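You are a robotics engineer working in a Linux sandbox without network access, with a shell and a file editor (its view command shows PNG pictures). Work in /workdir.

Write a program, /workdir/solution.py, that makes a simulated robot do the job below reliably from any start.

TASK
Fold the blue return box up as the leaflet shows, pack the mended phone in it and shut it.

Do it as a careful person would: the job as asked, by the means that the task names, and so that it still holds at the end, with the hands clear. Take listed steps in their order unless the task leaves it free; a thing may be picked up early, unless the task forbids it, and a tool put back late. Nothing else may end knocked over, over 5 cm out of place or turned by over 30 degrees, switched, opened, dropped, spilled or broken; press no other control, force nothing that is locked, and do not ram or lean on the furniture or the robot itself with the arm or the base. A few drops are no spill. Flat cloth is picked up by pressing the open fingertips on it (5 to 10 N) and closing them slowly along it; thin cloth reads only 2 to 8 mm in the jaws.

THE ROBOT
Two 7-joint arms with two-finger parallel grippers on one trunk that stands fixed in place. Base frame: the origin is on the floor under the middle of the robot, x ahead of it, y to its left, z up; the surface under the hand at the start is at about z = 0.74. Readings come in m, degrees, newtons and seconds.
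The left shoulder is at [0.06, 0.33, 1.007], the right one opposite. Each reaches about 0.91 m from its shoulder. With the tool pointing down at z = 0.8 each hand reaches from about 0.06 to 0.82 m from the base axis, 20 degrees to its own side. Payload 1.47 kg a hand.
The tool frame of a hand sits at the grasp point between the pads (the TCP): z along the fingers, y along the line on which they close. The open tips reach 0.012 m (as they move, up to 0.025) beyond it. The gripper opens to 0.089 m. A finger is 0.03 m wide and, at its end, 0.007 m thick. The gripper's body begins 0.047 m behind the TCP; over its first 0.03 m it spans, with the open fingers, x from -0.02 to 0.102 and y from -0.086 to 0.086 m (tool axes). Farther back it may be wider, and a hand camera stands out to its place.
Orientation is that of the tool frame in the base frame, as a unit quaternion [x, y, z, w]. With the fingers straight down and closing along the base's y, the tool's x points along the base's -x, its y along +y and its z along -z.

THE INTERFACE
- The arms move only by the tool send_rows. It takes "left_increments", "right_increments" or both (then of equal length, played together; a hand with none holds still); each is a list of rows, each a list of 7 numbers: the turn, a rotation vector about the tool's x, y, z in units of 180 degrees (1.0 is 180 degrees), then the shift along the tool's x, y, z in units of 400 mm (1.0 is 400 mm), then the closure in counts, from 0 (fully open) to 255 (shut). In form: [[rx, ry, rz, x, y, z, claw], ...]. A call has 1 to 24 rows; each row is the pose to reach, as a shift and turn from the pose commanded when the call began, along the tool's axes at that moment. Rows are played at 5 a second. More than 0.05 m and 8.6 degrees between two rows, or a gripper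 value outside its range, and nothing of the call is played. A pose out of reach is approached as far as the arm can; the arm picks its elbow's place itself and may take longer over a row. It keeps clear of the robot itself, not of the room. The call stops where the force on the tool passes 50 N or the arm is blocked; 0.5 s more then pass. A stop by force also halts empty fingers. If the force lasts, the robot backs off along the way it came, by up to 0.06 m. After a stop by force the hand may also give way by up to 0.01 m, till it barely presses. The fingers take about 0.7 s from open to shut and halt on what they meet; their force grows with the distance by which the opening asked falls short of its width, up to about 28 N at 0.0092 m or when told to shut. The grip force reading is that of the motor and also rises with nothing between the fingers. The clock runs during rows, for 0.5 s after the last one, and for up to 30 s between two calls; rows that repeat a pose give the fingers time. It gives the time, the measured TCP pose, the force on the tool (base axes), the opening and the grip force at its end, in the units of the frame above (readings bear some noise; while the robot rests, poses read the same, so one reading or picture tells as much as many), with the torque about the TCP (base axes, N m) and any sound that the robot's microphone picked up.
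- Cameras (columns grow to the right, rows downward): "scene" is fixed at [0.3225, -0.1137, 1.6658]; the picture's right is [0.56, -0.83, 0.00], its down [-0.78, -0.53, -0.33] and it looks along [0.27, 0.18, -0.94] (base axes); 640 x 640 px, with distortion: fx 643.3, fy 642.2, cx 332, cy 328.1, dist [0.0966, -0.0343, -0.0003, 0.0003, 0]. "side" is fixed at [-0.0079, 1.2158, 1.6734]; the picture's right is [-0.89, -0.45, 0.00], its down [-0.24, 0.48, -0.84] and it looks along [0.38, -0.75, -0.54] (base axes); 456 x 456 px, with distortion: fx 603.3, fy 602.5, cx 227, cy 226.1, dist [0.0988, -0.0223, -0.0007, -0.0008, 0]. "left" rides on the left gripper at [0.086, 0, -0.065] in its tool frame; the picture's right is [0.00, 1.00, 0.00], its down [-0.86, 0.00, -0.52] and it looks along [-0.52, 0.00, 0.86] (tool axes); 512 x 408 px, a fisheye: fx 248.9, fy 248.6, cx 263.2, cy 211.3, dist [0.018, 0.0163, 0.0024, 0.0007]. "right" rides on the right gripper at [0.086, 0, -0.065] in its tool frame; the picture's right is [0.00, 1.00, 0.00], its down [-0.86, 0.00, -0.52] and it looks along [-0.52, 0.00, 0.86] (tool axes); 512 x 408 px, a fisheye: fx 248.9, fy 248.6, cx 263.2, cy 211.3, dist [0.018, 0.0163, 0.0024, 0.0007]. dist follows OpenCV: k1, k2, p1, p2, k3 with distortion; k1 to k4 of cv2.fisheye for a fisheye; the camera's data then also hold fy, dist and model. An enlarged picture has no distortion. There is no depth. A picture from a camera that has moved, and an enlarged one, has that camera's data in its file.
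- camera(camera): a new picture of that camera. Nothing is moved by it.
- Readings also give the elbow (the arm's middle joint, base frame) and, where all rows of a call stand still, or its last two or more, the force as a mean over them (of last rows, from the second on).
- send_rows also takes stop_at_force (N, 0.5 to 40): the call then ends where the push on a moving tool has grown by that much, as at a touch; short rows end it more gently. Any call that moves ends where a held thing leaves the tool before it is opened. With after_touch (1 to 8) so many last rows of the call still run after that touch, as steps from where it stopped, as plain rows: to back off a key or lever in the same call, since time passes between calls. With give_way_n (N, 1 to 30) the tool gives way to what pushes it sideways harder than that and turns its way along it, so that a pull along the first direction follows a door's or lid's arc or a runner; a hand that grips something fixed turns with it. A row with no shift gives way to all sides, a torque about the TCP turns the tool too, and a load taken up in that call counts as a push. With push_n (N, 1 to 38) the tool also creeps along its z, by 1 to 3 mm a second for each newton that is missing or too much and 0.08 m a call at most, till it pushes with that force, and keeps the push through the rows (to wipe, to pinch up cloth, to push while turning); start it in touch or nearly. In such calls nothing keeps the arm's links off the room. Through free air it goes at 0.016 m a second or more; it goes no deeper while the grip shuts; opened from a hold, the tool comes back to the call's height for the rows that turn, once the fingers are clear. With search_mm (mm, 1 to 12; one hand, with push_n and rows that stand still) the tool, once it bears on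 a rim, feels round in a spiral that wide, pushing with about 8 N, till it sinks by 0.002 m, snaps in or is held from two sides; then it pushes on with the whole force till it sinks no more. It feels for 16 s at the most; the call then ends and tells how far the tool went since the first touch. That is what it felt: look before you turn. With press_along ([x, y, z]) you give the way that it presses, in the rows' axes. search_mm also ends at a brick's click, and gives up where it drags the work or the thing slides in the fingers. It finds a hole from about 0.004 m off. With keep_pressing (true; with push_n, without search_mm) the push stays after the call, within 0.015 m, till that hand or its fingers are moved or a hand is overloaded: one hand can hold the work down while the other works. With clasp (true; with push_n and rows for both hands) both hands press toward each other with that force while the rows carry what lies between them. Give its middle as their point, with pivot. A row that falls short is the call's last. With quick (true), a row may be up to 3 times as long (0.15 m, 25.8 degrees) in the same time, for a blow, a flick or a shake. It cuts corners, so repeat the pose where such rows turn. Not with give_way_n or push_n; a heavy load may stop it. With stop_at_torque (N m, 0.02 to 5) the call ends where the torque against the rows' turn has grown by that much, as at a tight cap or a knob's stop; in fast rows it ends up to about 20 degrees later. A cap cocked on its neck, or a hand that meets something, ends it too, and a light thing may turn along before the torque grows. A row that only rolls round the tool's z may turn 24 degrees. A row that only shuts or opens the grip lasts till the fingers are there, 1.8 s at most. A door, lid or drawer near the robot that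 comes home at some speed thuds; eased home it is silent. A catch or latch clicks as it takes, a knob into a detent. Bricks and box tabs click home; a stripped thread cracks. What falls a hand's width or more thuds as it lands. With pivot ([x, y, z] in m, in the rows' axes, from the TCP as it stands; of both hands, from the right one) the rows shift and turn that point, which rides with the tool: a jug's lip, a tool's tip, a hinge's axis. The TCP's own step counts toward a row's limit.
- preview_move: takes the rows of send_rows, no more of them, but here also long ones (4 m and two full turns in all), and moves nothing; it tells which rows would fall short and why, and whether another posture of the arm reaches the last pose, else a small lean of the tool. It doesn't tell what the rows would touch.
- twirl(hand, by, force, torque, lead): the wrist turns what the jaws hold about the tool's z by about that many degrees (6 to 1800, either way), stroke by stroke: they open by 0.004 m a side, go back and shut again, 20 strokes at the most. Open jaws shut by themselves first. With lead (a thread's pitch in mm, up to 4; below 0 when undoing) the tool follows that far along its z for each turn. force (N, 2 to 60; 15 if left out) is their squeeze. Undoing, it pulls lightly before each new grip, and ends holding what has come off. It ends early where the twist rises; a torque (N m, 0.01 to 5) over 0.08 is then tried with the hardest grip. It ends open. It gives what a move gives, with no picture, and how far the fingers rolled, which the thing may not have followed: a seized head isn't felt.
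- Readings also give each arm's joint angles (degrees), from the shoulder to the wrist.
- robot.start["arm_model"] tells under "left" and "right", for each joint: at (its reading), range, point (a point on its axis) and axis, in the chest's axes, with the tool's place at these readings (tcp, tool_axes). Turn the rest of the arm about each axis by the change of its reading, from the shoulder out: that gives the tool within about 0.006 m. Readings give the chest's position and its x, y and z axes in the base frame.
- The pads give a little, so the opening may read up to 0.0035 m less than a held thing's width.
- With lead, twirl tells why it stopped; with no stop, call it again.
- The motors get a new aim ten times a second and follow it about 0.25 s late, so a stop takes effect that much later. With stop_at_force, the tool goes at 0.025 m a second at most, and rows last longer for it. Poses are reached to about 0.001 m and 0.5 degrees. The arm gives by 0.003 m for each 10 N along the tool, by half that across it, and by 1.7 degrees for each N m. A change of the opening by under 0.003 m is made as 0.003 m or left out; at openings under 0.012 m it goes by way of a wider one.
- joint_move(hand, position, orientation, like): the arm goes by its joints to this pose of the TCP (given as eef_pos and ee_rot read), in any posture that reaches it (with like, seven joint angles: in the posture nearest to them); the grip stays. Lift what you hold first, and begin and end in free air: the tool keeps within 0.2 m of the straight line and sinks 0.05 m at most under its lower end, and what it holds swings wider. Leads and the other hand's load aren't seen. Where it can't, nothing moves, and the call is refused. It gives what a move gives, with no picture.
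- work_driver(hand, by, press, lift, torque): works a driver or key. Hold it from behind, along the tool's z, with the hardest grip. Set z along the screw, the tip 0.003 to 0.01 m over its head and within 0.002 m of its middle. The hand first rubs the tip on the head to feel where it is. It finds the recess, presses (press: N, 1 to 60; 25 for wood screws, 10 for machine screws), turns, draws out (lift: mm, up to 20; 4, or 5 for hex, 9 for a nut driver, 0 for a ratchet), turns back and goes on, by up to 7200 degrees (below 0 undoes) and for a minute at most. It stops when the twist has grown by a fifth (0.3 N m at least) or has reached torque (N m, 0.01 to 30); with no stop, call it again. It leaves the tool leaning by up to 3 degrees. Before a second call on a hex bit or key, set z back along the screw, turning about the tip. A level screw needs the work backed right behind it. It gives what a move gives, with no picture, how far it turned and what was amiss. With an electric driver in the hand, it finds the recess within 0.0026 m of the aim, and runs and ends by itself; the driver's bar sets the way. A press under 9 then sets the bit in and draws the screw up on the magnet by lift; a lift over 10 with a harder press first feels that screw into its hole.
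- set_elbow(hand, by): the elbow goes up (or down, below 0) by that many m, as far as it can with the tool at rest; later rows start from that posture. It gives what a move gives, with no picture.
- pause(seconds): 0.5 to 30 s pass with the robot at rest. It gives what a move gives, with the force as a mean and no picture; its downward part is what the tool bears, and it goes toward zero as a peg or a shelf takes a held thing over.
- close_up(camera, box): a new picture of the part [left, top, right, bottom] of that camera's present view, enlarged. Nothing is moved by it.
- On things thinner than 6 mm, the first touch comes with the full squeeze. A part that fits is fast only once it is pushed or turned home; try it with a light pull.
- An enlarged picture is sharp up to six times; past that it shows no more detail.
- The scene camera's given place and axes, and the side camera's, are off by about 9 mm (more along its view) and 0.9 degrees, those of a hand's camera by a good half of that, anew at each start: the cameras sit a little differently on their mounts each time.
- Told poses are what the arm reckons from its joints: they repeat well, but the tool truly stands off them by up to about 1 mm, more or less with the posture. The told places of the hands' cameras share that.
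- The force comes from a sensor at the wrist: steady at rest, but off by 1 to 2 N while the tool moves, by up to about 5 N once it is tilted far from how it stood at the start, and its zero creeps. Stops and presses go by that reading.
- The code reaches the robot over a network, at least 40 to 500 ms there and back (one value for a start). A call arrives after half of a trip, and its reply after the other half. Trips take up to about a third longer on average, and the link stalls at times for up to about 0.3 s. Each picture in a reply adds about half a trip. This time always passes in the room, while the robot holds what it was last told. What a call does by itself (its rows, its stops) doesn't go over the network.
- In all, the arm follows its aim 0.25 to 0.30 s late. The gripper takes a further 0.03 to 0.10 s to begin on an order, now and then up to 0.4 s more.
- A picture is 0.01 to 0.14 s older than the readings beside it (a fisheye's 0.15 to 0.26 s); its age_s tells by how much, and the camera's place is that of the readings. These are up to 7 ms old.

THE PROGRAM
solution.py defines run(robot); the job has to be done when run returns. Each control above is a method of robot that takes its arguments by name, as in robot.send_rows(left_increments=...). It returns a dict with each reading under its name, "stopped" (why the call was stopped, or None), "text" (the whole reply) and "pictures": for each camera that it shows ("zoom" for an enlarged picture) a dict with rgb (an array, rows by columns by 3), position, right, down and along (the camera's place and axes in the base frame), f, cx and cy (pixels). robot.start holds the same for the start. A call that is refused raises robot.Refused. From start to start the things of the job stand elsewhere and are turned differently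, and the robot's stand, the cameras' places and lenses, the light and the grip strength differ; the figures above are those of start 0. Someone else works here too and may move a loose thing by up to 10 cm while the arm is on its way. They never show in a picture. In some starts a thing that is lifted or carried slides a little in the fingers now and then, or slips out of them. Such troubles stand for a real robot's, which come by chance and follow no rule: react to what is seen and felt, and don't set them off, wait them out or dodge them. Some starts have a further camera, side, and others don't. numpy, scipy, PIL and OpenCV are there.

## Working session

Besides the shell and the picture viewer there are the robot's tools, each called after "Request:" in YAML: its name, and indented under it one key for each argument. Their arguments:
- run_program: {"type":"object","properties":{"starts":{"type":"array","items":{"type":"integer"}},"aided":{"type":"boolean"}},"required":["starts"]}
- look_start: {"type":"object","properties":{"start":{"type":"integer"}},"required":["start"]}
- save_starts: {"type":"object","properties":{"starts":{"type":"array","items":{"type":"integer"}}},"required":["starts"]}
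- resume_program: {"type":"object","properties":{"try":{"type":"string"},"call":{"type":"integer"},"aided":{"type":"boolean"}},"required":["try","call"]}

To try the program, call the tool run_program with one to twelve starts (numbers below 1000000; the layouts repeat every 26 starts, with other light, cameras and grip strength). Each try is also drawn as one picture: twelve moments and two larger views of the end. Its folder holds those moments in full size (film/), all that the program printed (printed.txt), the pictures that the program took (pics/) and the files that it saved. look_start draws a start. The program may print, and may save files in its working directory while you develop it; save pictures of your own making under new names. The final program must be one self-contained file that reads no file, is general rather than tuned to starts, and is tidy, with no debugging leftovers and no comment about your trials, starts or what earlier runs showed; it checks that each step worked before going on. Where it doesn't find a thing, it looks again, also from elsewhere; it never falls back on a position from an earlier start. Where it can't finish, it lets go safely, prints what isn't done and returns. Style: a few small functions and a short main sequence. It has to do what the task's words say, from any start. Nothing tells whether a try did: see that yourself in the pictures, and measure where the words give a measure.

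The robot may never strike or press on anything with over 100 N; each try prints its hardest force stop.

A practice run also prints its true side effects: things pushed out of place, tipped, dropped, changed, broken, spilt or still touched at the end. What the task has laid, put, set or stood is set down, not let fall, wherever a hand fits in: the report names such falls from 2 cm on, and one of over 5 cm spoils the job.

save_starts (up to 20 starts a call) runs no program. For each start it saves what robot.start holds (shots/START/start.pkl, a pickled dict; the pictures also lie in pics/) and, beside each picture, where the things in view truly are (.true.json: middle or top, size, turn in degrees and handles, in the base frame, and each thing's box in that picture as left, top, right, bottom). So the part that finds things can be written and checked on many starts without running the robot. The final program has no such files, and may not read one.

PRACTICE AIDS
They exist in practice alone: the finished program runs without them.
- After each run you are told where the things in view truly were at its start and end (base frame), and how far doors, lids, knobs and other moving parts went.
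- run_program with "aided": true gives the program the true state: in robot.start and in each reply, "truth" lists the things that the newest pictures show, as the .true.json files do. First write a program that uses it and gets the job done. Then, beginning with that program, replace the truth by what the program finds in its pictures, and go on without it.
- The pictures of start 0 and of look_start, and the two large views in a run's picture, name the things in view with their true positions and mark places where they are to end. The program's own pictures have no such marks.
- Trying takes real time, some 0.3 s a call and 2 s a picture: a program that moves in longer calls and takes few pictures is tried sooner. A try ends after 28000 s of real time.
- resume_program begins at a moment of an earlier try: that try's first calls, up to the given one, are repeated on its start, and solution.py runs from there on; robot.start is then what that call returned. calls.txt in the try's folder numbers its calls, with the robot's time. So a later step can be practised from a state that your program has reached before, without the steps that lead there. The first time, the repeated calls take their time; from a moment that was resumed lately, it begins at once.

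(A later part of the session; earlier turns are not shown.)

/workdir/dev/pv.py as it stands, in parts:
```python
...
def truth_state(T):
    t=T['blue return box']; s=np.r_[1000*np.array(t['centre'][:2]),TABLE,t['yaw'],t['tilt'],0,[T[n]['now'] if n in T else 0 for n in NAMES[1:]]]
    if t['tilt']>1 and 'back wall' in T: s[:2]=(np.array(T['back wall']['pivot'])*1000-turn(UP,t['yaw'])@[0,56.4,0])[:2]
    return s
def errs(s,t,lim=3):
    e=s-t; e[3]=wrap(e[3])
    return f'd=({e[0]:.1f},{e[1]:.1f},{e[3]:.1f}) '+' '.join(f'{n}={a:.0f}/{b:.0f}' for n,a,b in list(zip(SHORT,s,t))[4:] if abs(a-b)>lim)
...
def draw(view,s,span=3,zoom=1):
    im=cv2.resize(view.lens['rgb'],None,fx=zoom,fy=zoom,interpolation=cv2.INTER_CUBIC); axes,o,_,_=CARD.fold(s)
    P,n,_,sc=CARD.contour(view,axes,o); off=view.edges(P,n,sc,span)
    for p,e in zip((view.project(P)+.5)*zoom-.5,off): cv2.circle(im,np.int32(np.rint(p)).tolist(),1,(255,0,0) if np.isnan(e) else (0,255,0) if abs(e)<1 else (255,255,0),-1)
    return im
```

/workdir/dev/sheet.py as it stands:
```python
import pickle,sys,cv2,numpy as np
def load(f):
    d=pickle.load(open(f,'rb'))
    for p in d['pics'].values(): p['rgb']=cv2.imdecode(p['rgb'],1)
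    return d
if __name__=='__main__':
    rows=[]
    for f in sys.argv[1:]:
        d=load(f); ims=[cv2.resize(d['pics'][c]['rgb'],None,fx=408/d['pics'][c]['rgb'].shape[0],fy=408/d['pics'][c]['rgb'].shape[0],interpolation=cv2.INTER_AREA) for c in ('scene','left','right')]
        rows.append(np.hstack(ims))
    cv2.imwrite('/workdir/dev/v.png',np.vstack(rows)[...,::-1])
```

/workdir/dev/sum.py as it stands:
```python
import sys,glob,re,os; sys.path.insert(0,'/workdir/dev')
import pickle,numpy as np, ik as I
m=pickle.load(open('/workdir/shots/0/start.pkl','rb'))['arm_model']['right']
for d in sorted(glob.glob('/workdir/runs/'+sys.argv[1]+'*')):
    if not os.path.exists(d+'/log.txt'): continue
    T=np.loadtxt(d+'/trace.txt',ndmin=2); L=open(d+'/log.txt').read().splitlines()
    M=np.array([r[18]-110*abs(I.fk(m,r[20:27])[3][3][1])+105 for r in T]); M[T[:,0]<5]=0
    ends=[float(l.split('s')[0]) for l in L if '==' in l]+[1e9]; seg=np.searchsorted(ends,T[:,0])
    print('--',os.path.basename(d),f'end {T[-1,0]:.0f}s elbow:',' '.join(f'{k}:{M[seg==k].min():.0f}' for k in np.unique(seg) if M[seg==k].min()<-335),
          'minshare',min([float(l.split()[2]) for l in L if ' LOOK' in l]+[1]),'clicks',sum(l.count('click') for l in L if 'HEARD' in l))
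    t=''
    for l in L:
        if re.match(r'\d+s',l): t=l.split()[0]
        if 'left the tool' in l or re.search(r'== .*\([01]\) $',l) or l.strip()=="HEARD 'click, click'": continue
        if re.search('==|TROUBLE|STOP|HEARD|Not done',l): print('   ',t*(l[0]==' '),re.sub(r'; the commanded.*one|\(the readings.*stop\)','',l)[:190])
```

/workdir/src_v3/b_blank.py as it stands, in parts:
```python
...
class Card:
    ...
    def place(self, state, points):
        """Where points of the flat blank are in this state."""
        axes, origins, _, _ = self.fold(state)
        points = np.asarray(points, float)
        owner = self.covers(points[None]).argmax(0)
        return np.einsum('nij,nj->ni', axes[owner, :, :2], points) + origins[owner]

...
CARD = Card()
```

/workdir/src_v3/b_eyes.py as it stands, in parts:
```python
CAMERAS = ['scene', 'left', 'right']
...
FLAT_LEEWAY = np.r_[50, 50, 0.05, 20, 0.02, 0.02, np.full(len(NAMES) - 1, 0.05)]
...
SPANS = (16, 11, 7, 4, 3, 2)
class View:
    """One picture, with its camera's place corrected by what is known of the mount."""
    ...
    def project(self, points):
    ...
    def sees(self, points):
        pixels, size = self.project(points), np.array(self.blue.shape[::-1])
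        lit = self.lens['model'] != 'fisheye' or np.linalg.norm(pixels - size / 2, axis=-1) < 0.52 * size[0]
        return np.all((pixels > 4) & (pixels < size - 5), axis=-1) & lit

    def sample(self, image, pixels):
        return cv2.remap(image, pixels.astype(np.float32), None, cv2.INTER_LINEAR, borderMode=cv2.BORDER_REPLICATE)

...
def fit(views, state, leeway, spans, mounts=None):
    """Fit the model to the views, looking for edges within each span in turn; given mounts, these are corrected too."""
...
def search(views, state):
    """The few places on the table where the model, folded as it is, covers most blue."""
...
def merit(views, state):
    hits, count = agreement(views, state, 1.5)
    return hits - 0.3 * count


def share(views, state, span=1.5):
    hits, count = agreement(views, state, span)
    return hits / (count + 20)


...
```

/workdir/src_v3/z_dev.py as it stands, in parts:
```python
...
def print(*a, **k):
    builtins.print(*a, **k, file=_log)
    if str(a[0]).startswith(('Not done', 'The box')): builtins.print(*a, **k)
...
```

Request:
run_program:
  starts: [27,29,30,32,34,35]
  aided: true

```text
start 27: the program ran to its end; ended at 844 s after 463 calls; force stops 0; side effects: none; picture: runs/084_start27/film.png
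truly, at the start (base frame, m): blue return box middle [0.574, 0.024, 0.741], turned -54.0 degrees; mended phone middle [0.725, -0.212, 0.748], turned -66.0 degrees; blue return box inside top [0.577, 0.026, 0.743], turned -54.0 degrees; blue return box left wall top middle [0.486, 0.145, 0.741], turned to 0.0 degrees (shut 90.0, open 0.0); blue return box left inner wall middle [0.47, 0.167, 0.741], turned to 0.0 degrees (shut 90.0, open 0.0); blue return box left front ear middle [0.44, 0.074, 0.741], turned to -0.0 degrees (shut 90.0, open 0.0); blue return box left outer wall middle [0.502, 0.123, 0.741], turned to 0.0 degrees (shut 90.0, open 0.0); blue return box left back ear middle [0.568, 0.167, 0.741], turned to 0.0 degrees (shut 90.0, open 0.0); blue return box front wall middle [0.509, -0.023, 0.741], turned to 0.0 degrees (shut 90.0, open 0.0); blue return box back wall middle [0.639, 0.072, 0.741], turned to -0.0 degrees (shut 90.0, open 0.0); blue return box right front ear middle [0.58, -0.119, 0.741], turned to -0.0 degrees (shut 90.0, open 0.0); blue return box left lid wing middle [0.643, 0.203, 0.741], turned to 0.0 degrees (shut 90.0, open 0.0); blue return box lid middle [0.703, 0.118, 0.741], turned to -0.0 degrees (shut 90.0, open 0.0); blue return box right outer wall middle [0.646, -0.075, 0.741], turned to 0.0 degrees (shut 90.0, open 0.0); blue return box right wall top middle [0.662, -0.097, 0.741], turned to 0.0 degrees (shut 90.0, open 0.0); blue return box right back ear middle [0.708, -0.026, 0.741], turned to 0.0 degrees (shut 90.0, open 0.0)
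truly, at the end (base frame, m): blue return box middle [0.531, 0.003, 0.741], turned 0.0 degrees; mended phone middle [0.533, 0.005, 0.751], turned -89.0 degrees; blue return box inside top [0.531, 0.007, 0.743], turned 0.0 degrees; blue return box back wall middle [0.531, 0.059, 0.766], turned to 91.2 degrees (shut 90.0, open 0.0); blue return box front wall middle [0.531, -0.054, 0.765], turned to 89.2 degrees (shut 90.0, open 0.0); blue return box tuck flap middle [0.531, -0.051, 0.764], turned to 88.3 degrees (shut 90.0, open 0.0); blue return box left back ear middle [0.436, 0.034, 0.764], turned to 89.5 degrees (shut 90.0, open 0.0); blue return box left front ear middle [0.436, -0.029, 0.765], turned to 89.5 degrees (shut 90.0, open 0.0); blue return box left wall top middle [0.436, 0.003, 0.79], turned to 88.0 degrees (shut 90.0, open 0.0); blue return box lid middle [0.531, 0.004, 0.787], turned to 91.2 degrees (shut 90.0, open 0.0); blue return box left lid wing middle [0.443, 0.002, 0.77], turned to 88.6 degrees (shut 90.0, open 0.0); blue return box left inner wall middle [0.439, 0.003, 0.766], turned to 91.2 degrees (shut 90.0, open 0.0); blue return box left outer wall middle [0.432, 0.003, 0.766], turned to 89.4 degrees (shut 90.0, open 0.0); blue return box right back ear middle [0.626, 0.035, 0.764], turned to 89.5 degrees (shut 90.0, open 0.0); blue return box right wall top middle [0.626, 0.004, 0.789], turned to 92.6 degrees (shut 90.0, open 0.0); blue return box right lid wing middle [0.618, 0.003, 0.77], turned to 88.6 degrees (shut 90.0, open 0.0)
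truly, parts that move: blue return box left wall top turns from 90 (shut) to 0 (open) degrees: 0 at the start, 0 to 98.7 on the way, 88 at the end; blue return box left inner wall turns from 90 (shut) to 0 (open) degrees: 0 at the start, 0 to 109.2 on the way, 91.2 at the end; blue return box left front ear turns from 90 (shut) to 0 (open) degrees: -0 at the start, -44.6 to 140.7 on the way, 89.5 at the end; blue return box left outer wall turns from 90 (shut) to 0 (open) degrees: 0 at the start, -0.3 to 90.8 on the way, 89.4 at the end; blue return box left back ear turns from 90 (shut) to 0 (open) degrees: 0 at the start, -7.4 to 147 on the way, 89.5 at the end; blue return box front wall turns from 90 (shut) to 0 (open) degrees: 0 at the start, 0 to 150.5 on the way, 89.2 at the end; blue return box back wall turns from 90 (shut) to 0 (open) degrees: -0 at the start, -0.1 to 138.1 on the way, 91.2 at the end; blue return box right front ear turns from 90 (shut) to 0 (open) degrees: -0 at the start, -44.6 to 146.4 on the way, 89.5 at the end
The box is folded and shut, with the phone in it.

start 29: the program ran to its end; ended at 832 s after 475 calls; force stops 1, the hardest at 50 N; side effects: none; picture: runs/084_start29/film.png
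truly, at the start (base frame, m): blue return box middle [0.583, 0.0, 0.741], turned -69.0 degrees; mended phone middle [0.668, -0.271, 0.748], turned 66.0 degrees; blue return box inside top [0.587, 0.002, 0.743], turned -69.0 degrees; blue return box left front ear middle [0.466, 0.083, 0.741], turned to -0.0 degrees (shut 90.0, open 0.0); blue return box right front ear middle [0.553, -0.14, 0.741], turned to -0.0 degrees (shut 90.0, open 0.0); blue return box left inner wall middle [0.519, 0.165, 0.741], turned to 0.0 degrees (shut 90.0, open 0.0); blue return box left wall top middle [0.529, 0.14, 0.741], turned to 0.0 degrees (shut 90.0, open 0.0); blue return box left outer wall middle [0.539, 0.115, 0.741], turned to -0.0 degrees (shut 90.0, open 0.0); blue return box front wall middle [0.508, -0.029, 0.741], turned to 0.0 degrees (shut 90.0, open 0.0); blue return box right wall top middle [0.638, -0.139, 0.741], turned to 0.0 degrees (shut 90.0, open 0.0); blue return box right outer wall middle [0.628, -0.114, 0.741], turned to -0.0 degrees (shut 90.0, open 0.0); blue return box right inner wall middle [0.647, -0.164, 0.741], turned to 0.0 degrees (shut 90.0, open 0.0); blue return box left back ear middle [0.614, 0.14, 0.741], turned to 0.0 degrees (shut 90.0, open 0.0); blue return box back wall middle [0.658, 0.03, 0.741], turned to -0.0 degrees (shut 90.0, open 0.0)
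truly, at the end (base frame, m): blue return box middle [0.547, 0.009, 0.741], turned -1.0 degrees; mended phone middle [0.552, 0.01, 0.751], turned 89.0 degrees; blue return box inside top [0.547, 0.013, 0.743], turned -1.0 degrees; blue return box left back ear middle [0.452, 0.042, 0.764], turned to 89.5 degrees (shut 90.0, open 0.0); blue return box back wall middle [0.548, 0.065, 0.766], turned to 91.1 degrees (shut 90.0, open 0.0); blue return box left wall top middle [0.451, 0.011, 0.79], turned to 83.9 degrees (shut 90.0, open 0.0); blue return box front wall middle [0.546, -0.048, 0.765], turned to 89.4 degrees (shut 90.0, open 0.0); blue return box tuck flap middle [0.546, -0.045, 0.764], turned to 88.1 degrees (shut 90.0, open 0.0); blue return box left front ear middle [0.451, -0.021, 0.765], turned to 89.5 degrees (shut 90.0, open 0.0); blue return box left lid wing middle [0.459, 0.01, 0.77], turned to 88.7 degrees (shut 90.0, open 0.0); blue return box left inner wall middle [0.455, 0.011, 0.767], turned to 95.2 degrees (shut 90.0, open 0.0); blue return box left outer wall middle [0.448, 0.011, 0.766], turned to 89.4 degrees (shut 90.0, open 0.0); blue return box lid middle [0.547, 0.01, 0.787], turned to 91.3 degrees (shut 90.0, open 0.0); blue return box right back ear middle [0.642, 0.039, 0.764], turned to 89.5 degrees (shut 90.0, open 0.0); blue return box right wall top middle [0.642, 0.007, 0.79], turned to 81.6 degrees (shut 90.0, open 0.0); blue return box right front ear middle [0.641, -0.025, 0.765], turned to 89.5 degrees (shut 90.0, open 0.0)
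truly, parts that move: blue return box left front ear turns from 90 (shut) to 0 (open) degrees: -0 at the start, -47.7 to 142.7 on the way, 89.5 at the end; blue return box right front ear turns from 90 (shut) to 0 (open) degrees: -0 at the start, -47.7 to 143.4 on the way, 89.5 at the end; blue return box left inner wall turns from 90 (shut) to 0 (open) degrees: 0 at the start, 0 to 109.7 on the way, 95.2 at the end; blue return box left wall top turns from 90 (shut) to 0 (open) degrees: 0 at the start, 0 to 99.9 on the way, 83.9 at the end; blue return box left outer wall turns from 90 (shut) to 0 (open) degrees: -0 at the start, -0.2 to 90.7 on the way, 89.4 at the end; blue return box front wall turns from 90 (shut) to 0 (open) degrees: 0 at the start, 0 to 151.4 on the way, 89.4 at the end; blue return box right wall top turns from 90 (shut) to 0 (open) degrees: 0 at the start, 0 to 98.8 on the way, 81.6 at the end; blue return box right outer wall turns from 90 (shut) to 0 (open) degrees: -0 at the start, -0 to 90.6 on the way, 89.5 at the end
The box is folded and shut, with the phone in it.

start 30: the program ran to its end; ended at 1031 s after 490 calls; force stops 0; side effects: none; picture: runs/084_start30/film.png
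truly, at the start (base frame, m): blue return box middle [0.599, 0.082, 0.741], turned 142.0 degrees; mended phone middle [0.625, -0.248, 0.748], turned 25.0 degrees; blue return box inside top [0.597, 0.079, 0.743], turned 142.0 degrees; blue return box tuck flap middle [0.456, -0.104, 0.741], turned to -0.0 degrees (shut 90.0, open 0.0); blue return box right inner wall middle [0.459, 0.19, 0.741], turned to 0.0 degrees (shut 90.0, open 0.0); blue return box right wall top middle [0.48, 0.174, 0.741], turned to 0.0 degrees (shut 90.0, open 0.0); blue return box right back ear middle [0.456, 0.092, 0.741], turned to 0.0 degrees (shut 90.0, open 0.0); blue return box right outer wall middle [0.502, 0.157, 0.741], turned to 0.0 degrees (shut 90.0, open 0.0); blue return box right lid wing middle [0.418, 0.018, 0.741], turned to 0.0 degrees (shut 90.0, open 0.0); blue return box right front ear middle [0.553, 0.218, 0.741], turned to -0.0 degrees (shut 90.0, open 0.0); blue return box lid middle [0.502, -0.044, 0.741], turned to -0.0 degrees (shut 90.0, open 0.0); blue return box back wall middle [0.55, 0.018, 0.741], turned to -0.0 degrees (shut 90.0, open 0.0); blue return box left lid wing middle [0.583, -0.109, 0.741], turned to 0.0 degrees (shut 90.0, open 0.0); blue return box front wall middle [0.648, 0.146, 0.741], turned to 0.0 degrees (shut 90.0, open 0.0); blue return box left back ear middle [0.645, -0.053, 0.741], turned to 0.0 degrees (shut 90.0, open 0.0); blue return box left outer wall middle [0.696, 0.007, 0.741], turned to 0.0 degrees (shut 90.0, open 0.0)
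truly, at the end (base frame, m): blue return box middle [0.504, 0.0, 0.741], turned 0.0 degrees; mended phone middle [0.507, 0.0, 0.751], turned 90.0 degrees; blue return box inside top [0.504, 0.004, 0.743], turned 0.0 degrees; blue return box front wall middle [0.504, -0.057, 0.765], turned to 89.3 degrees (shut 90.0, open 0.0); blue return box back wall middle [0.504, 0.056, 0.766], turned to 91.2 degrees (shut 90.0, open 0.0); blue return box tuck flap middle [0.504, -0.054, 0.764], turned to 88.3 degrees (shut 90.0, open 0.0); blue return box left front ear middle [0.408, -0.033, 0.765], turned to 89.5 degrees (shut 90.0, open 0.0); blue return box left back ear middle [0.408, 0.031, 0.764], turned to 89.5 degrees (shut 90.0, open 0.0); blue return box left wall top middle [0.408, 0.0, 0.79], turned to 83.9 degrees (shut 90.0, open 0.0); blue return box lid middle [0.504, 0.0, 0.787], turned to 91.2 degrees (shut 90.0, open 0.0); blue return box left lid wing middle [0.416, -0.001, 0.77], turned to 88.7 degrees (shut 90.0, open 0.0); blue return box left inner wall middle [0.412, 0.0, 0.767], turned to 95.2 degrees (shut 90.0, open 0.0); blue return box left outer wall middle [0.405, 0.0, 0.766], turned to 89.4 degrees (shut 90.0, open 0.0); blue return box right front ear middle [0.599, -0.033, 0.765], turned to 89.5 degrees (shut 90.0, open 0.0); blue return box right back ear middle [0.599, 0.031, 0.764], turned to 89.5 degrees (shut 90.0, open 0.0); blue return box right wall top middle [0.599, 0.0, 0.789], turned to 92.5 degrees (shut 90.0, open 0.0)
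truly, parts that move: blue return box tuck flap turns from 90 (shut) to 0 (open) degrees: -0 at the start, -0.4 to 105.8 on the way, 88.3 at the end; blue return box right inner wall turns from 90 (shut) to 0 (open) degrees: 0 at the start, 0 to 109.9 on the way, 86.6 at the end; blue return box right wall top turns from 90 (shut) to 0 (open) degrees: 0 at the start, 0 to 99.5 on the way, 92.5 at the end; blue return box right back ear turns from 90 (shut) to 0 (open) degrees: 0 at the start, -6.2 to 144.2 on the way, 89.5 at the end; blue return box right outer wall turns from 90 (shut) to 0 (open) degrees: 0 at the start, 0 to 90.6 on the way, 89.4 at the end; blue return box right lid wing turns from 90 (shut) to 0 (open) degrees: 0 at the start, 0 to 151.6 on the way, 90.1 at the end; blue return box right front ear turns from 90 (shut) to 0 (open) degrees: -0 at the start, -46.3 to 144.7 on the way, 89.5 at the end; blue return box lid turns from 90 (shut) to 0 (open) degrees: -0 at the start, -65.7 to 91.2 on the way, 91.2 at the end
The box is folded and shut, with the phone in it.

start 32: the program ran to its end; ended at 807 s after 502 calls; force stops 0; side effects: none; picture: runs/084_start32/film.png
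truly, at the start (base frame, m): blue return box middle [0.458, 0.104, 0.741], turned -96.0 degrees; mended phone middle [0.56, -0.242, 0.748], turned 41.0 degrees; blue return box inside top [0.462, 0.104, 0.743], turned -96.0 degrees; blue return box left front ear middle [0.391, 0.231, 0.741], turned to -0.0 degrees (shut 90.0, open 0.0); blue return box left outer wall middle [0.47, 0.226, 0.741], turned to 0.0 degrees (shut 90.0, open 0.0); blue return box front wall middle [0.378, 0.112, 0.741], turned to 0.0 degrees (shut 90.0, open 0.0); blue return box left wall top middle [0.473, 0.253, 0.741], turned to 0.0 degrees (shut 90.0, open 0.0); blue return box right inner wall middle [0.44, -0.072, 0.741], turned to 0.0 degrees (shut 90.0, open 0.0); blue return box left inner wall middle [0.475, 0.28, 0.741], turned to 0.0 degrees (shut 90.0, open 0.0); blue return box left back ear middle [0.548, 0.215, 0.741], turned to 0.0 degrees (shut 90.0, open 0.0); blue return box right wall top middle [0.443, -0.045, 0.741], turned to 0.0 degrees (shut 90.0, open 0.0); blue return box back wall middle [0.538, 0.096, 0.741], turned to -0.0 degrees (shut 90.0, open 0.0); blue return box right outer wall middle [0.445, -0.018, 0.741], turned to 0.0 degrees (shut 90.0, open 0.0); blue return box right front ear middle [0.367, -0.007, 0.741], turned to -0.0 degrees (shut 90.0, open 0.0); blue return box right back ear middle [0.525, -0.022, 0.741], turned to 0.0 degrees (shut 90.0, open 0.0); blue return box left lid wing middle [0.629, 0.192, 0.741], turned to 0.0 degrees (shut 90.0, open 0.0)
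truly, at the end (base frame, m): blue return box middle [0.505, 0.005, 0.741], turned -1.0 degrees; mended phone middle [0.511, 0.006, 0.751], turned 89.0 degrees; blue return box inside top [0.505, 0.009, 0.743], turned -1.0 degrees; blue return box back wall middle [0.506, 0.061, 0.766], turned to 91.2 degrees (shut 90.0, open 0.0); blue return box front wall middle [0.505, -0.052, 0.765], turned to 89.3 degrees (shut 90.0, open 0.0); blue return box tuck flap middle [0.505, -0.049, 0.764], turned to 88.3 degrees (shut 90.0, open 0.0); blue return box left back ear middle [0.41, 0.037, 0.764], turned to 89.5 degrees (shut 90.0, open 0.0); blue return box left wall top middle [0.41, 0.006, 0.79], turned to 87.1 degrees (shut 90.0, open 0.0); blue return box left front ear middle [0.41, -0.026, 0.765], turned to 89.5 degrees (shut 90.0, open 0.0); blue return box lid middle [0.505, 0.006, 0.787], turned to 91.2 degrees (shut 90.0, open 0.0); blue return box left lid wing middle [0.418, 0.005, 0.77], turned to 88.6 degrees (shut 90.0, open 0.0); blue return box left inner wall middle [0.414, 0.006, 0.766], turned to 92.1 degrees (shut 90.0, open 0.0); blue return box left outer wall middle [0.407, 0.006, 0.766], turned to 89.4 degrees (shut 90.0, open 0.0); blue return box right back ear middle [0.601, 0.036, 0.764], turned to 89.5 degrees (shut 90.0, open 0.0); blue return box right wall top middle [0.601, 0.004, 0.789], turned to 92.6 degrees (shut 90.0, open 0.0); blue return box right front ear middle [0.6, -0.028, 0.765], turned to 89.5 degrees (shut 90.0, open 0.0)
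truly, parts that move: blue return box left front ear turns from 90 (shut) to 0 (open) degrees: -0 at the start, -39 to 142.8 on the way, 89.5 at the end; blue return box left outer wall turns from 90 (shut) to 0 (open) degrees: 0 at the start, 0 to 90.8 on the way, 89.4 at the end; blue return box front wall turns from 90 (shut) to 0 (open) degrees: 0 at the start, 0 to 149.1 on the way, 89.3 at the end; blue return box left wall top turns from 90 (shut) to 0 (open) degrees: 0 at the start, 0 to 98.4 on the way, 87.1 at the end; blue return box right inner wall turns from 90 (shut) to 0 (open) degrees: 0 at the start, 0 to 110.3 on the way, 86.6 at the end; blue return box left inner wall turns from 90 (shut) to 0 (open) degrees: 0 at the start, 0 to 110.2 on the way, 92.1 at the end; blue return box left back ear turns from 90 (shut) to 0 (open) degrees: 0 at the start, -6.7 to 146.7 on the way, 89.5 at the end; blue return box right wall top turns from 90 (shut) to 0 (open) degrees: 0 at the start, 0 to 99.2 on the way, 92.6 at the end
The box is folded and shut, with the phone in it.

start 34: the program ran to its end; ended at 135 s after 106 calls; force stops 1, the hardest at 52 N; side effects: pressed on wallx- with the arm or base; picture: runs/084_start34/film.png
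truly, at the start (base frame, m): blue return box middle [0.581, 0.078, 0.741], turned 7.0 degrees; mended phone middle [0.489, -0.203, 0.748], turned -126.0 degrees; blue return box inside top [0.581, 0.082, 0.743], turned 7.0 degrees; blue return box left back ear middle [0.453, 0.143, 0.741], turned to 0.0 degrees (shut 90.0, open 0.0); blue return box left front ear middle [0.472, -0.014, 0.741], turned to -0.0 degrees (shut 90.0, open 0.0); blue return box left lid wing middle [0.459, 0.226, 0.741], turned to 0.0 degrees (shut 90.0, open 0.0); blue return box left wall top middle [0.433, 0.061, 0.741], turned to 0.0 degrees (shut 90.0, open 0.0); blue return box left outer wall middle [0.46, 0.064, 0.741], turned to 0.0 degrees (shut 90.0, open 0.0); blue return box left inner wall middle [0.406, 0.057, 0.741], turned to 0.0 degrees (shut 90.0, open 0.0); blue return box back wall middle [0.572, 0.158, 0.741], turned to -0.0 degrees (shut 90.0, open 0.0); blue return box lid middle [0.563, 0.237, 0.741], turned to -0.0 degrees (shut 90.0, open 0.0); blue return box front wall middle [0.591, -0.001, 0.741], turned to 0.0 degrees (shut 90.0, open 0.0); blue return box tuck flap middle [0.554, 0.311, 0.741], turned to -0.0 degrees (shut 90.0, open 0.0); blue return box right lid wing middle [0.666, 0.251, 0.741], turned to 0.0 degrees (shut 90.0, open 0.0); blue return box right back ear middle [0.691, 0.171, 0.741], turned to 0.0 degrees (shut 90.0, open 0.0); blue return box right outer wall middle [0.703, 0.093, 0.741], turned to 0.0 degrees (shut 90.0, open 0.0)
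truly, at the end (base frame, m): blue return box middle [0.581, 0.078, 0.741], turned 7.0 degrees; mended phone middle [0.489, -0.203, 0.748], turned -126.0 degrees; blue return box inside top [0.581, 0.082, 0.743], turned 7.0 degrees; blue return box left lid wing middle [0.459, 0.226, 0.741], turned to 0.0 degrees (shut 90.0, open 0.0); blue return box left back ear middle [0.453, 0.143, 0.741], turned to 0.0 degrees (shut 90.0, open 0.0); blue return box lid middle [0.563, 0.237, 0.741], turned to -0.0 degrees (shut 90.0, open 0.0); blue return box tuck flap middle [0.554, 0.311, 0.741], turned to -0.0 degrees (shut 90.0, open 0.0); blue return box back wall middle [0.572, 0.158, 0.741], turned to -0.0 degrees (shut 90.0, open 0.0); blue return box left outer wall middle [0.46, 0.064, 0.741], turned to 0.0 degrees (shut 90.0, open 0.0); blue return box left wall top middle [0.433, 0.061, 0.741], turned to 0.0 degrees (shut 90.0, open 0.0); blue return box left inner wall middle [0.406, 0.057, 0.741], turned to 0.0 degrees (shut 90.0, open 0.0); blue return box left front ear middle [0.472, -0.014, 0.741], turned to -0.0 degrees (shut 90.0, open 0.0); blue return box right lid wing middle [0.666, 0.251, 0.741], turned to 0.0 degrees (shut 90.0, open 0.0); blue return box right back ear middle [0.691, 0.171, 0.741], turned to 0.0 degrees (shut 90.0, open 0.0); blue return box front wall middle [0.591, -0.001, 0.741], turned to 0.0 degrees (shut 90.0, open 0.0); blue return box right outer wall middle [0.703, 0.093, 0.741], turned to 0.0 degrees (shut 90.0, open 0.0)
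truly, parts that move: blue return box left back ear turns from 90 (shut) to 0 (open) degrees: 0 at the start, 0 to 0 on the way, 0 at the end; blue return box left front ear turns from 90 (shut) to 0 (open) degrees: -0 at the start, -0 to -0 on the way, -0 at the end; blue return box left lid wing turns from 90 (shut) to 0 (open) degrees: 0 at the start, 0 to 0 on the way, 0 at the end; blue return box left wall top turns from 90 (shut) to 0 (open) degrees: 0 at the start, 0 to 0 on the way, 0 at the end; blue return box left outer wall turns from 90 (shut) to 0 (open) degrees: 0 at the start, 0 to 0 on the way, 0 at the end; blue return box left inner wall turns from 90 (shut) to 0 (open) degrees: 0 at the start, 0 to 0 on the way, 0 at the end; blue return box back wall turns from 90 (shut) to 0 (open) degrees: -0 at the start, -0 to -0 on the way, -0 at the end; blue return box lid turns from 90 (shut) to 0 (open) degrees: -0 at the start, -0 to -0 on the way, -0 at the end
Not done: the blank was not found

start 35: the program ran to its end; ended at 824 s after 437 calls; force stops 0; side effects: none; picture: runs/084_start35/film.png
truly, at the start (base frame, m): blue return box middle [0.54, 0.083, 0.741], turned 2.0 degrees; mended phone middle [0.6, -0.204, 0.748], turned -166.0 degrees; blue return box inside top [0.54, 0.087, 0.743], turned 2.0 degrees; blue return box front wall middle [0.543, 0.003, 0.741], turned to 0.0 degrees (shut 90.0, open 0.0); blue return box left front ear middle [0.424, -0.001, 0.741], turned to -0.0 degrees (shut 90.0, open 0.0); blue return box left back ear middle [0.417, 0.158, 0.741], turned to 0.0 degrees (shut 90.0, open 0.0); blue return box right front ear middle [0.662, 0.009, 0.741], turned to -0.0 degrees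 (shut 90.0, open 0.0); blue return box left lid wing middle [0.429, 0.24, 0.741], turned to 0.0 degrees (shut 90.0, open 0.0); blue return box left outer wall middle [0.418, 0.078, 0.741], turned to 0.0 degrees (shut 90.0, open 0.0); blue return box left wall top middle [0.39, 0.077, 0.741], turned to 0.0 degrees (shut 90.0, open 0.0); blue return box back wall middle [0.537, 0.164, 0.741], turned to -0.0 degrees (shut 90.0, open 0.0); blue return box lid middle [0.534, 0.243, 0.741], turned to -0.0 degrees (shut 90.0, open 0.0); blue return box left inner wall middle [0.363, 0.076, 0.741], turned to 0.0 degrees (shut 90.0, open 0.0); blue return box tuck flap middle [0.531, 0.318, 0.741], turned to -0.0 degrees (shut 90.0, open 0.0); blue return box right outer wall middle [0.662, 0.088, 0.741], turned to 0.0 degrees (shut 90.0, open 0.0); blue return box right lid wing middle [0.638, 0.249, 0.741], turned to 0.0 degrees (shut 90.0, open 0.0)
truly, at the end (base frame, m): blue return box middle [0.504, 0.001, 0.741], turned 1.0 degrees; mended phone middle [0.509, 0.001, 0.751], turned -89.0 degrees; blue return box inside top [0.504, 0.005, 0.743], turned 1.0 degrees; blue return box back wall middle [0.503, 0.057, 0.766], turned to 91.2 degrees (shut 90.0, open 0.0); blue return box front wall middle [0.504, -0.056, 0.765], turned to 89.2 degrees (shut 90.0, open 0.0); blue return box tuck flap middle [0.504, -0.053, 0.764], turned to 88.3 degrees (shut 90.0, open 0.0); blue return box left front ear middle [0.409, -0.032, 0.765], turned to 89.5 degrees (shut 90.0, open 0.0); blue return box left back ear middle [0.408, 0.031, 0.764], turned to 89.5 degrees (shut 90.0, open 0.0); blue return box left wall top middle [0.408, 0.0, 0.79], turned to 86.7 degrees (shut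 90.0, open 0.0); blue return box lid middle [0.504, 0.001, 0.787], turned to 91.2 degrees (shut 90.0, open 0.0); blue return box left lid wing middle [0.416, -0.001, 0.77], turned to 88.6 degrees (shut 90.0, open 0.0); blue return box left inner wall middle [0.412, 0.0, 0.766], turned to 92.4 degrees (shut 90.0, open 0.0); blue return box left outer wall middle [0.405, 0.0, 0.766], turned to 89.4 degrees (shut 90.0, open 0.0); blue return box right back ear middle [0.598, 0.033, 0.764], turned to 89.5 degrees (shut 90.0, open 0.0); blue return box right front ear middle [0.599, -0.03, 0.765], turned to 89.5 degrees (shut 90.0, open 0.0); blue return box right wall top middle [0.599, 0.002, 0.79], turned to 81.5 degrees (shut 90.0, open 0.0)
truly, parts that move: blue return box front wall turns from 90 (shut) to 0 (open) degrees: 0 at the start, 0 to 149.3 on the way, 89.2 at the end; blue return box left front ear turns from 90 (shut) to 0 (open) degrees: -0 at the start, -39.4 to 140.9 on the way, 89.5 at the end; blue return box left back ear turns from 90 (shut) to 0 (open) degrees: 0 at the start, -5.2 to 147.3 on the way, 89.5 at the end; blue return box right front ear turns from 90 (shut) to 0 (open) degrees: -0 at the start, -39.4 to 142.6 on the way, 89.5 at the end; blue return box left lid wing turns from 90 (shut) to 0 (open) degrees: 0 at the start, 0 to 147.6 on the way, 88.6 at the end; blue return box left outer wall turns from 90 (shut) to 0 (open) degrees: 0 at the start, 0 to 90.8 on the way, 89.4 at the end; blue return box left wall top turns from 90 (shut) to 0 (open) degrees: 0 at the start, 0 to 98.2 on the way, 86.7 at the end; blue return box back wall turns from 90 (shut) to 0 (open) degrees: -0 at the start, -0 to 137 on the way, 91.2 at the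 end
The box is folded and shut, with the phone in it.
```

```bash
cd /workdir; python3 dev/sum.py 084
```

```text
-- 084_start27 end 842s elbow: 6:-346 11:-343 12:-343 minshare 0.44 clicks 4
     59s == CALIB11 [574,24,-54]  | err (0.4,-0.0,0.2)  lay [610.7  50.6]
-- 084_start29 end 831s elbow: 1:-337 4:-339 6:-348 11:-341 12:-341 minshare 0.44 clicks 4
     58s == CALIB11 [583,1,-69]  | err (0.1,0.8,0.3)  lay [625.   17.1]
    116s   STOP stopped in row 9 (right hand): the force on the tool passed its limit at 50 N ; the commande [0.2, 0.6, 1.1] [-0.2, 0.0, 1.9]
-- 084_start30 end 1029s elbow: 1:-346 2:-347 6:-343 11:-342 12:-342 minshare 0.57 clicks 4
     72s == CALIB11 [600,82,142]  | err (1.3,0.3,0.4)  lay [572.9  46.6]
-- 084_start32 end 807s elbow: 1:-339 6:-344 11:-341 12:-341 minshare 0.47 clicks 4
     53s == CALIB11 [458,104,-96]  | err (-0.1,-0.2,0.3)  lay [502.7  99.3]
     168s == sliding the blank into place (2) 
-- 084_start34 end 134s elbow: 0:-366 minshare 1 clicks 0
       STOP stopped in row 7 (right hand): the arm was blocked (forearm on something outside)
       STOP stopped in row 3 (right hand): the force on the tool passed its limit at 52 N  (hand on the  [2.8, 2.1, 2.0] [-0.1, -1.0, 0.8]
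       STOP stopped in row 3 (right hand): the arm was blocked (forearm on something outside)
       STOP stopped in row 3 (right hand): the arm was blocked (hand on the other arm)
       STOP stopped in row 7 (right hand): the arm was blocked (forearm on something outside)
     Not done: the blank was not found
-- 084_start35 end 823s elbow: 1:-348 6:-344 11:-341 12:-341 minshare 0.42 clicks 4
     59s == CALIB11 [540,82,2]  | err (0.1,-0.5,0.3)  lay [538.3 127.4]
```

```bash
cd /workdir; cat runs/084_start34/log.txt | cut -c1-200; awk '{print $1,"L",$2,$3,$4,"q",$8,$9,$10,$11,$12,$13,$14,"| R",$15,$16,$17,"| elbow",$18,$19,$20,"| q",$21,$22,$23,$24,$25,$26,$27}' runs/084_start34/trace.txt | head -34; head -4 runs/084_start34/calls.txt
```

```text
  STOP stopped in row 7 (right hand): the arm was blocked (forearm on something outside); the commanded pose is now the measured one
  STOP stopped in row 3 (right hand): the force on the tool passed its limit at 52 N (the readings are from after the stop) (hand on the  [2.8, 2.1, 2.0] [-0.1, -1.0, 0.8]
  STOP stopped in row 3 (right hand): the arm was blocked (forearm on something outside); the commanded pose is now the measured one
  STOP stopped in row 3 (right hand): the arm was blocked (hand on the other arm); the commanded pose is now the measured one
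  STOP stopped in row 7 (right hand): the arm was blocked (forearm on something outside); the commanded pose is now the measured one
Not done: the blank was not found
0 L 430 174 1071 q 55 -17 -27 115 -8 80 -150 | R 431 -169 1033 | elbow 52 -365 1302 | q 47 -16 -20 121 -6 74 -152
4 L 450 230 994 q -26 -18 36 127 11 68 5 | R 431 -169 1033 | elbow 52 -365 1302 | q 47 -16 -20 121 -6 74 -152
8 L 450 230 994 q -26 -18 36 127 11 68 5 | R 450 -230 994 | elbow 42 -334 1304 | q 14 -14 1 127 0 67 14
9 L 450 230 994 q -26 -18 36 127 11 68 5 | R 450 -230 994 | elbow 42 -334 1304 | q 14 -14 1 127 0 67 14
10 L 450 230 994 q -26 -18 36 127 11 68 5 | R 450 -230 994 | elbow 42 -334 1304 | q 14 -14 1 127 0 67 14
13 L 427 178 935 q -39 -22 57 134 21 60 96 | R 450 -230 994 | elbow 42 -334 1304 | q 14 -14 1 127 0 67 14
14 L 428 178 936 q -39 -22 57 134 21 60 95 | R 450 -230 994 | elbow 42 -334 1304 | q 14 -14 1 127 0 67 14
16 L 584 198 874 q -35 31 57 107 -30 59 79 | R 450 -230 994 | elbow 42 -334 1304 | q 14 -14 1 127 0 67 14
18 L 583 199 874 q -35 31 57 107 -30 58 79 | R 450 -230 994 | elbow 42 -334 1304 | q 14 -14 1 127 0 67 14
20 L 573 48 965 q -17 38 64 86 -34 78 50 | R 450 -230 994 | elbow 42 -334 1304 | q 14 -14 1 127 0 67 14
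21 L 573 48 965 q -17 38 64 86 -34 78 50 | R 451 -230 994 | elbow 42 -334 1304 | q 14 -14 1 127 0 67 14
24 L 448 38 895 q -36 43 86 117 -47 68 -10 | R 450 -230 994 | elbow 42 -334 1304 | q 14 -14 1 127 0 67 14
25 L 448 38 895 q -36 43 86 117 -47 68 -10 | R 450 -230 994 | elbow 42 -334 1304 | q 14 -14 1 127 0 67 14
26 L 448 39 946 q -39 40 92 113 -42 74 -12 | R 450 -230 994 | elbow 42 -334 1304 | q 14 -14 1 127 0 67 14
27 L 448 38 995 q -40 39 97 108 -39 80 -14 | R 450 -230 994 | elbow 42 -334 1304 | q 14 -14 1 127 0 67 14
30 L 450 230 995 q -89 37 118 125 -33 77 43 | R 450 -230 995 | elbow 42 -334 1304 | q 14 -14 1 127 0 67 14
33 L 450 230 995 q -89 37 117 125 -33 77 42 | R 427 -80 935 | elbow 89 -304 1302 | q 15 -3 19 126 1 57 123
34 L 450 230 995 q -89 37 117 125 -33 77 42 | R 427 -81 935 | elbow 89 -305 1302 | q 15 -3 19 126 1 57 123
36 L 450 230 994 q -89 37 117 125 -33 77 42 | R 582 -101 874 | elbow 228 -292 1250 | q 7 26 19 100 -10 56 75
37 L 450 230 995 q -89 37 117 125 -33 77 42 | R 582 -101 875 | elbow 227 -292 1250 | q 7 25 19 100 -10 56 75
39 L 450 230 995 q -89 37 117 125 -33 77 42 | R 572 49 966 | elbow 254 -238 1213 | q 19 37 27 69 -17 77 45
40 L 450 230 995 q -89 37 117 125 -33 77 42 | R 572 49 965 | elbow 254 -238 1213 | q 19 37 27 69 -17 77 45
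43 L 450 230 995 q -89 37 117 125 -33 77 42 | R 447 58 896 | elbow 217 -279 1255 | q 4 26 47 104 -21 59 -20
44 L 450 230 995 q -89 37 117 125 -33 77 42 | R 447 59 896 | elbow 217 -279 1255 | q 5 26 47 104 -22 59 -20
46 L 450 230 995 q -89 37 117 125 -33 77 42 | R 447 59 946 | elbow 200 -282 1265 | q 4 22 48 100 -18 66 -23
47 L 450 230 995 q -89 37 117 125 -33 77 42 | R 447 59 994 | elbow 191 -281 1270 | q 4 20 49 94 -16 73 -24
50 L 450 230 995 q -89 37 117 125 -33 77 42 | R 450 -230 995 | elbow 32 -289 1300 | q -21 -17 32 127 10 68 6
51 L 450 230 995 q -89 37 117 124 -33 77 42 | R 450 -230 995 | elbow 32 -289 1301 | q -21 -16 32 127 10 68 6
52 L 450 230 995 q -89 37 117 124 -33 77 42 | R 450 -230 995 | elbow 32 -289 1301 | q -21 -17 32 127 10 68 6
56 L 428 179 934 q -101 19 127 134 -18 59 127 | R 450 -230 995 | elbow 32 -289 1301 | q -21 -16 32 127 10 68 6
57 L 428 179 934 q -101 19 127 134 -18 59 127 | R 450 -230 995 | elbow 32 -289 1301 | q -21 -16 32 127 10 68 6
59 L 583 200 875 q -121 -28 128 107 26 57 42 | R 450 -230 995 | elbow 32 -289 1300 | q -21 -17 32 127 10 68 6
60 L 583 199 874 q -121 -28 128 108 26 57 42 | R 450 -230 995 | elbow 32 -289 1300 | q -21 -17 32 127 10 68 6
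62 L 572 48 964 q -118 -29 137 87 20 73 16 | R 450 -230 995 | elbow 32 -289 1301 | q -21 -16 32 127 10 68 6
1 3.8 s joint_move
2 7.8 s joint_move
3 8.9 s pause
4 8.9 s camera
```

View /workdir/runs/084_start34/film.png

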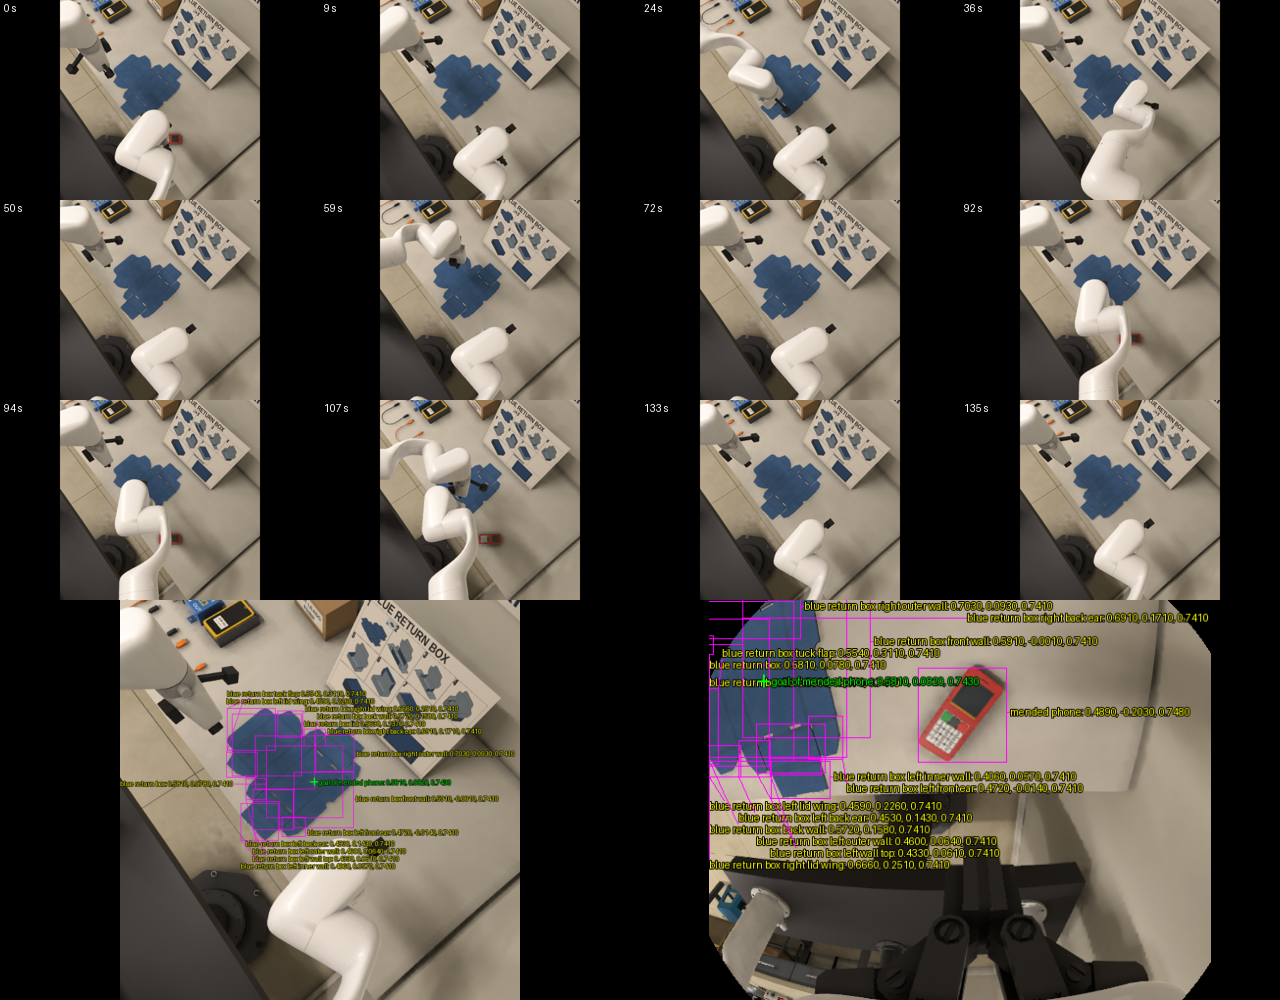

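```bash
cd /workdir/dev; cat > rep1.py <<'E'
from pv import *
def calib2(run):
    D=[load(f) for f in sorted(glob.glob(run+'/look*.pkl'))[1:11]]
    mounts={c:np.zeros(6) for c in CAMERAS}
    V=[View(c,p,mounts[c]) for d in D for c,p in d['pics'].items()]
    s=max((fit(V[-1:],c,FLAT_LEEWAY,SPANS) for c in search(V[-1:],np.zeros(22))),key=lambda s:merit(V[-1:],s))
    s=fit(V,s,FLAT_LEEWAY,(40,40,30,22,*SPANS,2),mounts)
    return s,mounts,V,truth_state(D[0]['truth']) if D[0]['truth'] else s
if __name__=='__main__':
  for run in sys.argv[1:]:
    s,m,V,T=calib2(run); print(run[-11:],errs(s,T),' '.join(f'{share([v],s):.2f}' for v in V))
    for v in (V[0],V[3],V[7]):
        P=CARD.place(s,CARD.inside); P=P[v.sees(P)]; c=v.sample(v.lens['rgb'],v.project(P)[None])[0]; b=v.sample(v.blue,v.project(P)[None])[0]
        rgb=v.lens['rgb'].reshape(-1,3); br=rgb[rgb.sum(1)>np.percentile(rgb.sum(1),60)]
        print('    ',v.camera,np.median(c,0),'blue',np.round(100*np.percentile(b,[10,50,90])),'bright',np.median(br,0),end=';')
    print()
    if '34' in run: cv2.imwrite('v.png',np.hstack([cv2.resize(draw(v,s),(512,408)) for v in (V[0],V[3],V[7])])[...,::-1])
E
python3 rep1.py ../runs/084_* ../runs/081_*
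```

```text
084_start27 d=(0.4,-0.0,0.2)  0.89 0.78 0.65 0.77 0.76 0.66 0.56 0.76 0.75 0.89
     scene [ 54.  79. 110.] blue [18. 21. 22.] bright [183. 177. 166.];     left [ 53.  79. 114.] blue [19. 22. 23.] bright [167. 164. 156.];     right [ 54.  80. 114.] blue [19. 22. 23.] bright [166. 163. 151.];
084_start29 d=(0.1,0.8,0.3)  0.89 0.71 0.65 0.70 0.69 0.65 0.57 0.79 0.66 0.90
     scene [ 53.  77. 104.] blue [18. 20. 21.] bright [183. 179. 163.];     left [49. 70. 94.] blue [16. 18. 20.] bright [160. 151. 131.];     right [ 59.  86. 116.] blue [18. 20. 22.] bright [175. 171. 150.];
084_start30 d=(1.3,0.3,0.4)  0.84 0.76 0.67 0.80 0.62 0.64 0.62 0.83 0.67 0.89
     scene [45. 66. 93.] blue [19. 21. 22.] bright [157. 153. 145.];     left [43. 65. 92.] blue [19. 21. 22.] bright [142. 139. 129.];     right [ 49.  74. 106.] blue [20. 22. 24.] bright [158. 157. 148.];
084_start32 d=(-0.1,-0.2,0.3)  0.82 0.78 0.70 0.83 0.77 0.61 0.59 0.79 0.72 0.82
     scene [ 54.  81. 117.] blue [20. 23. 24.] bright [193. 193. 185.];     left [ 47.  73. 106.] blue [21. 23. 24.] bright [153. 155. 148.];     right [ 48.  75. 106.] blue [20. 22. 24.] bright [150. 153. 142.];
084_start34 d=(1.6,0.1,-0.2)  0.22 0.60 0.50 0.55 0.50 0.63 0.63 0.78 0.73 0.22
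     scene [59. 75. 95.] blue [12. 14. 16.] bright [194. 168. 144.];     left [ 63.  85. 109.] blue [14. 17. 18.] bright [192. 177. 153.];     right [ 64.  87. 115.] blue [15. 18. 19.] bright [198. 182. 162.];
084_start35 d=(0.1,-0.5,0.3)  0.79 0.74 0.63 0.69 0.63 0.61 0.54 0.81 0.79 0.78
     scene [ 61.  89. 118.] blue [12. 19. 21.] bright [203. 201. 180.];     left [ 66.  91. 116.] blue [14. 17. 18.] bright [209. 195. 169.];     right [ 75. 110. 145.] blue [17. 20. 21.] bright [224. 223. 200.];
/081_start0 d=(2.3,0.4,0.3)  0.88 0.65 0.67 0.77 0.76 0.71 0.59 0.78 0.75 0.89
     scene [ 52.  76. 101.] blue [17. 19. 20.] bright [188. 181. 162.];     left [48. 69. 92.] blue [16. 18. 20.] bright [156. 148. 130.];     right [ 62.  87. 116.] blue [16. 19. 20.] bright [192. 182. 162.];
081_start13 d=(-1.2,0.1,0.5)  0.89 0.80 0.68 0.84 0.79 0.69 0.54 0.76 0.81 0.89
     scene [46. 67. 94.] blue [18. 21. 22.] bright [165. 160. 150.];     left [46. 67. 93.] blue [18. 20. 22.] bright [156. 151. 140.];     right [ 59.  86. 119.] blue [19. 21. 22.] bright [188. 186. 175.];
/081_start7 d=(0.6,0.1,-0.2)  0.85 0.87 0.70 0.84 0.72 0.50 0.51 0.87 0.81 0.88
     scene [ 57.  86. 124.] blue [20. 23. 24.] bright [187. 188. 181.];     left [ 54.  86. 127.] blue [23. 25. 26.] bright [165. 172. 169.];     right [ 69. 100. 141.] blue [19. 21. 23.] bright [203. 197. 184.];
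```

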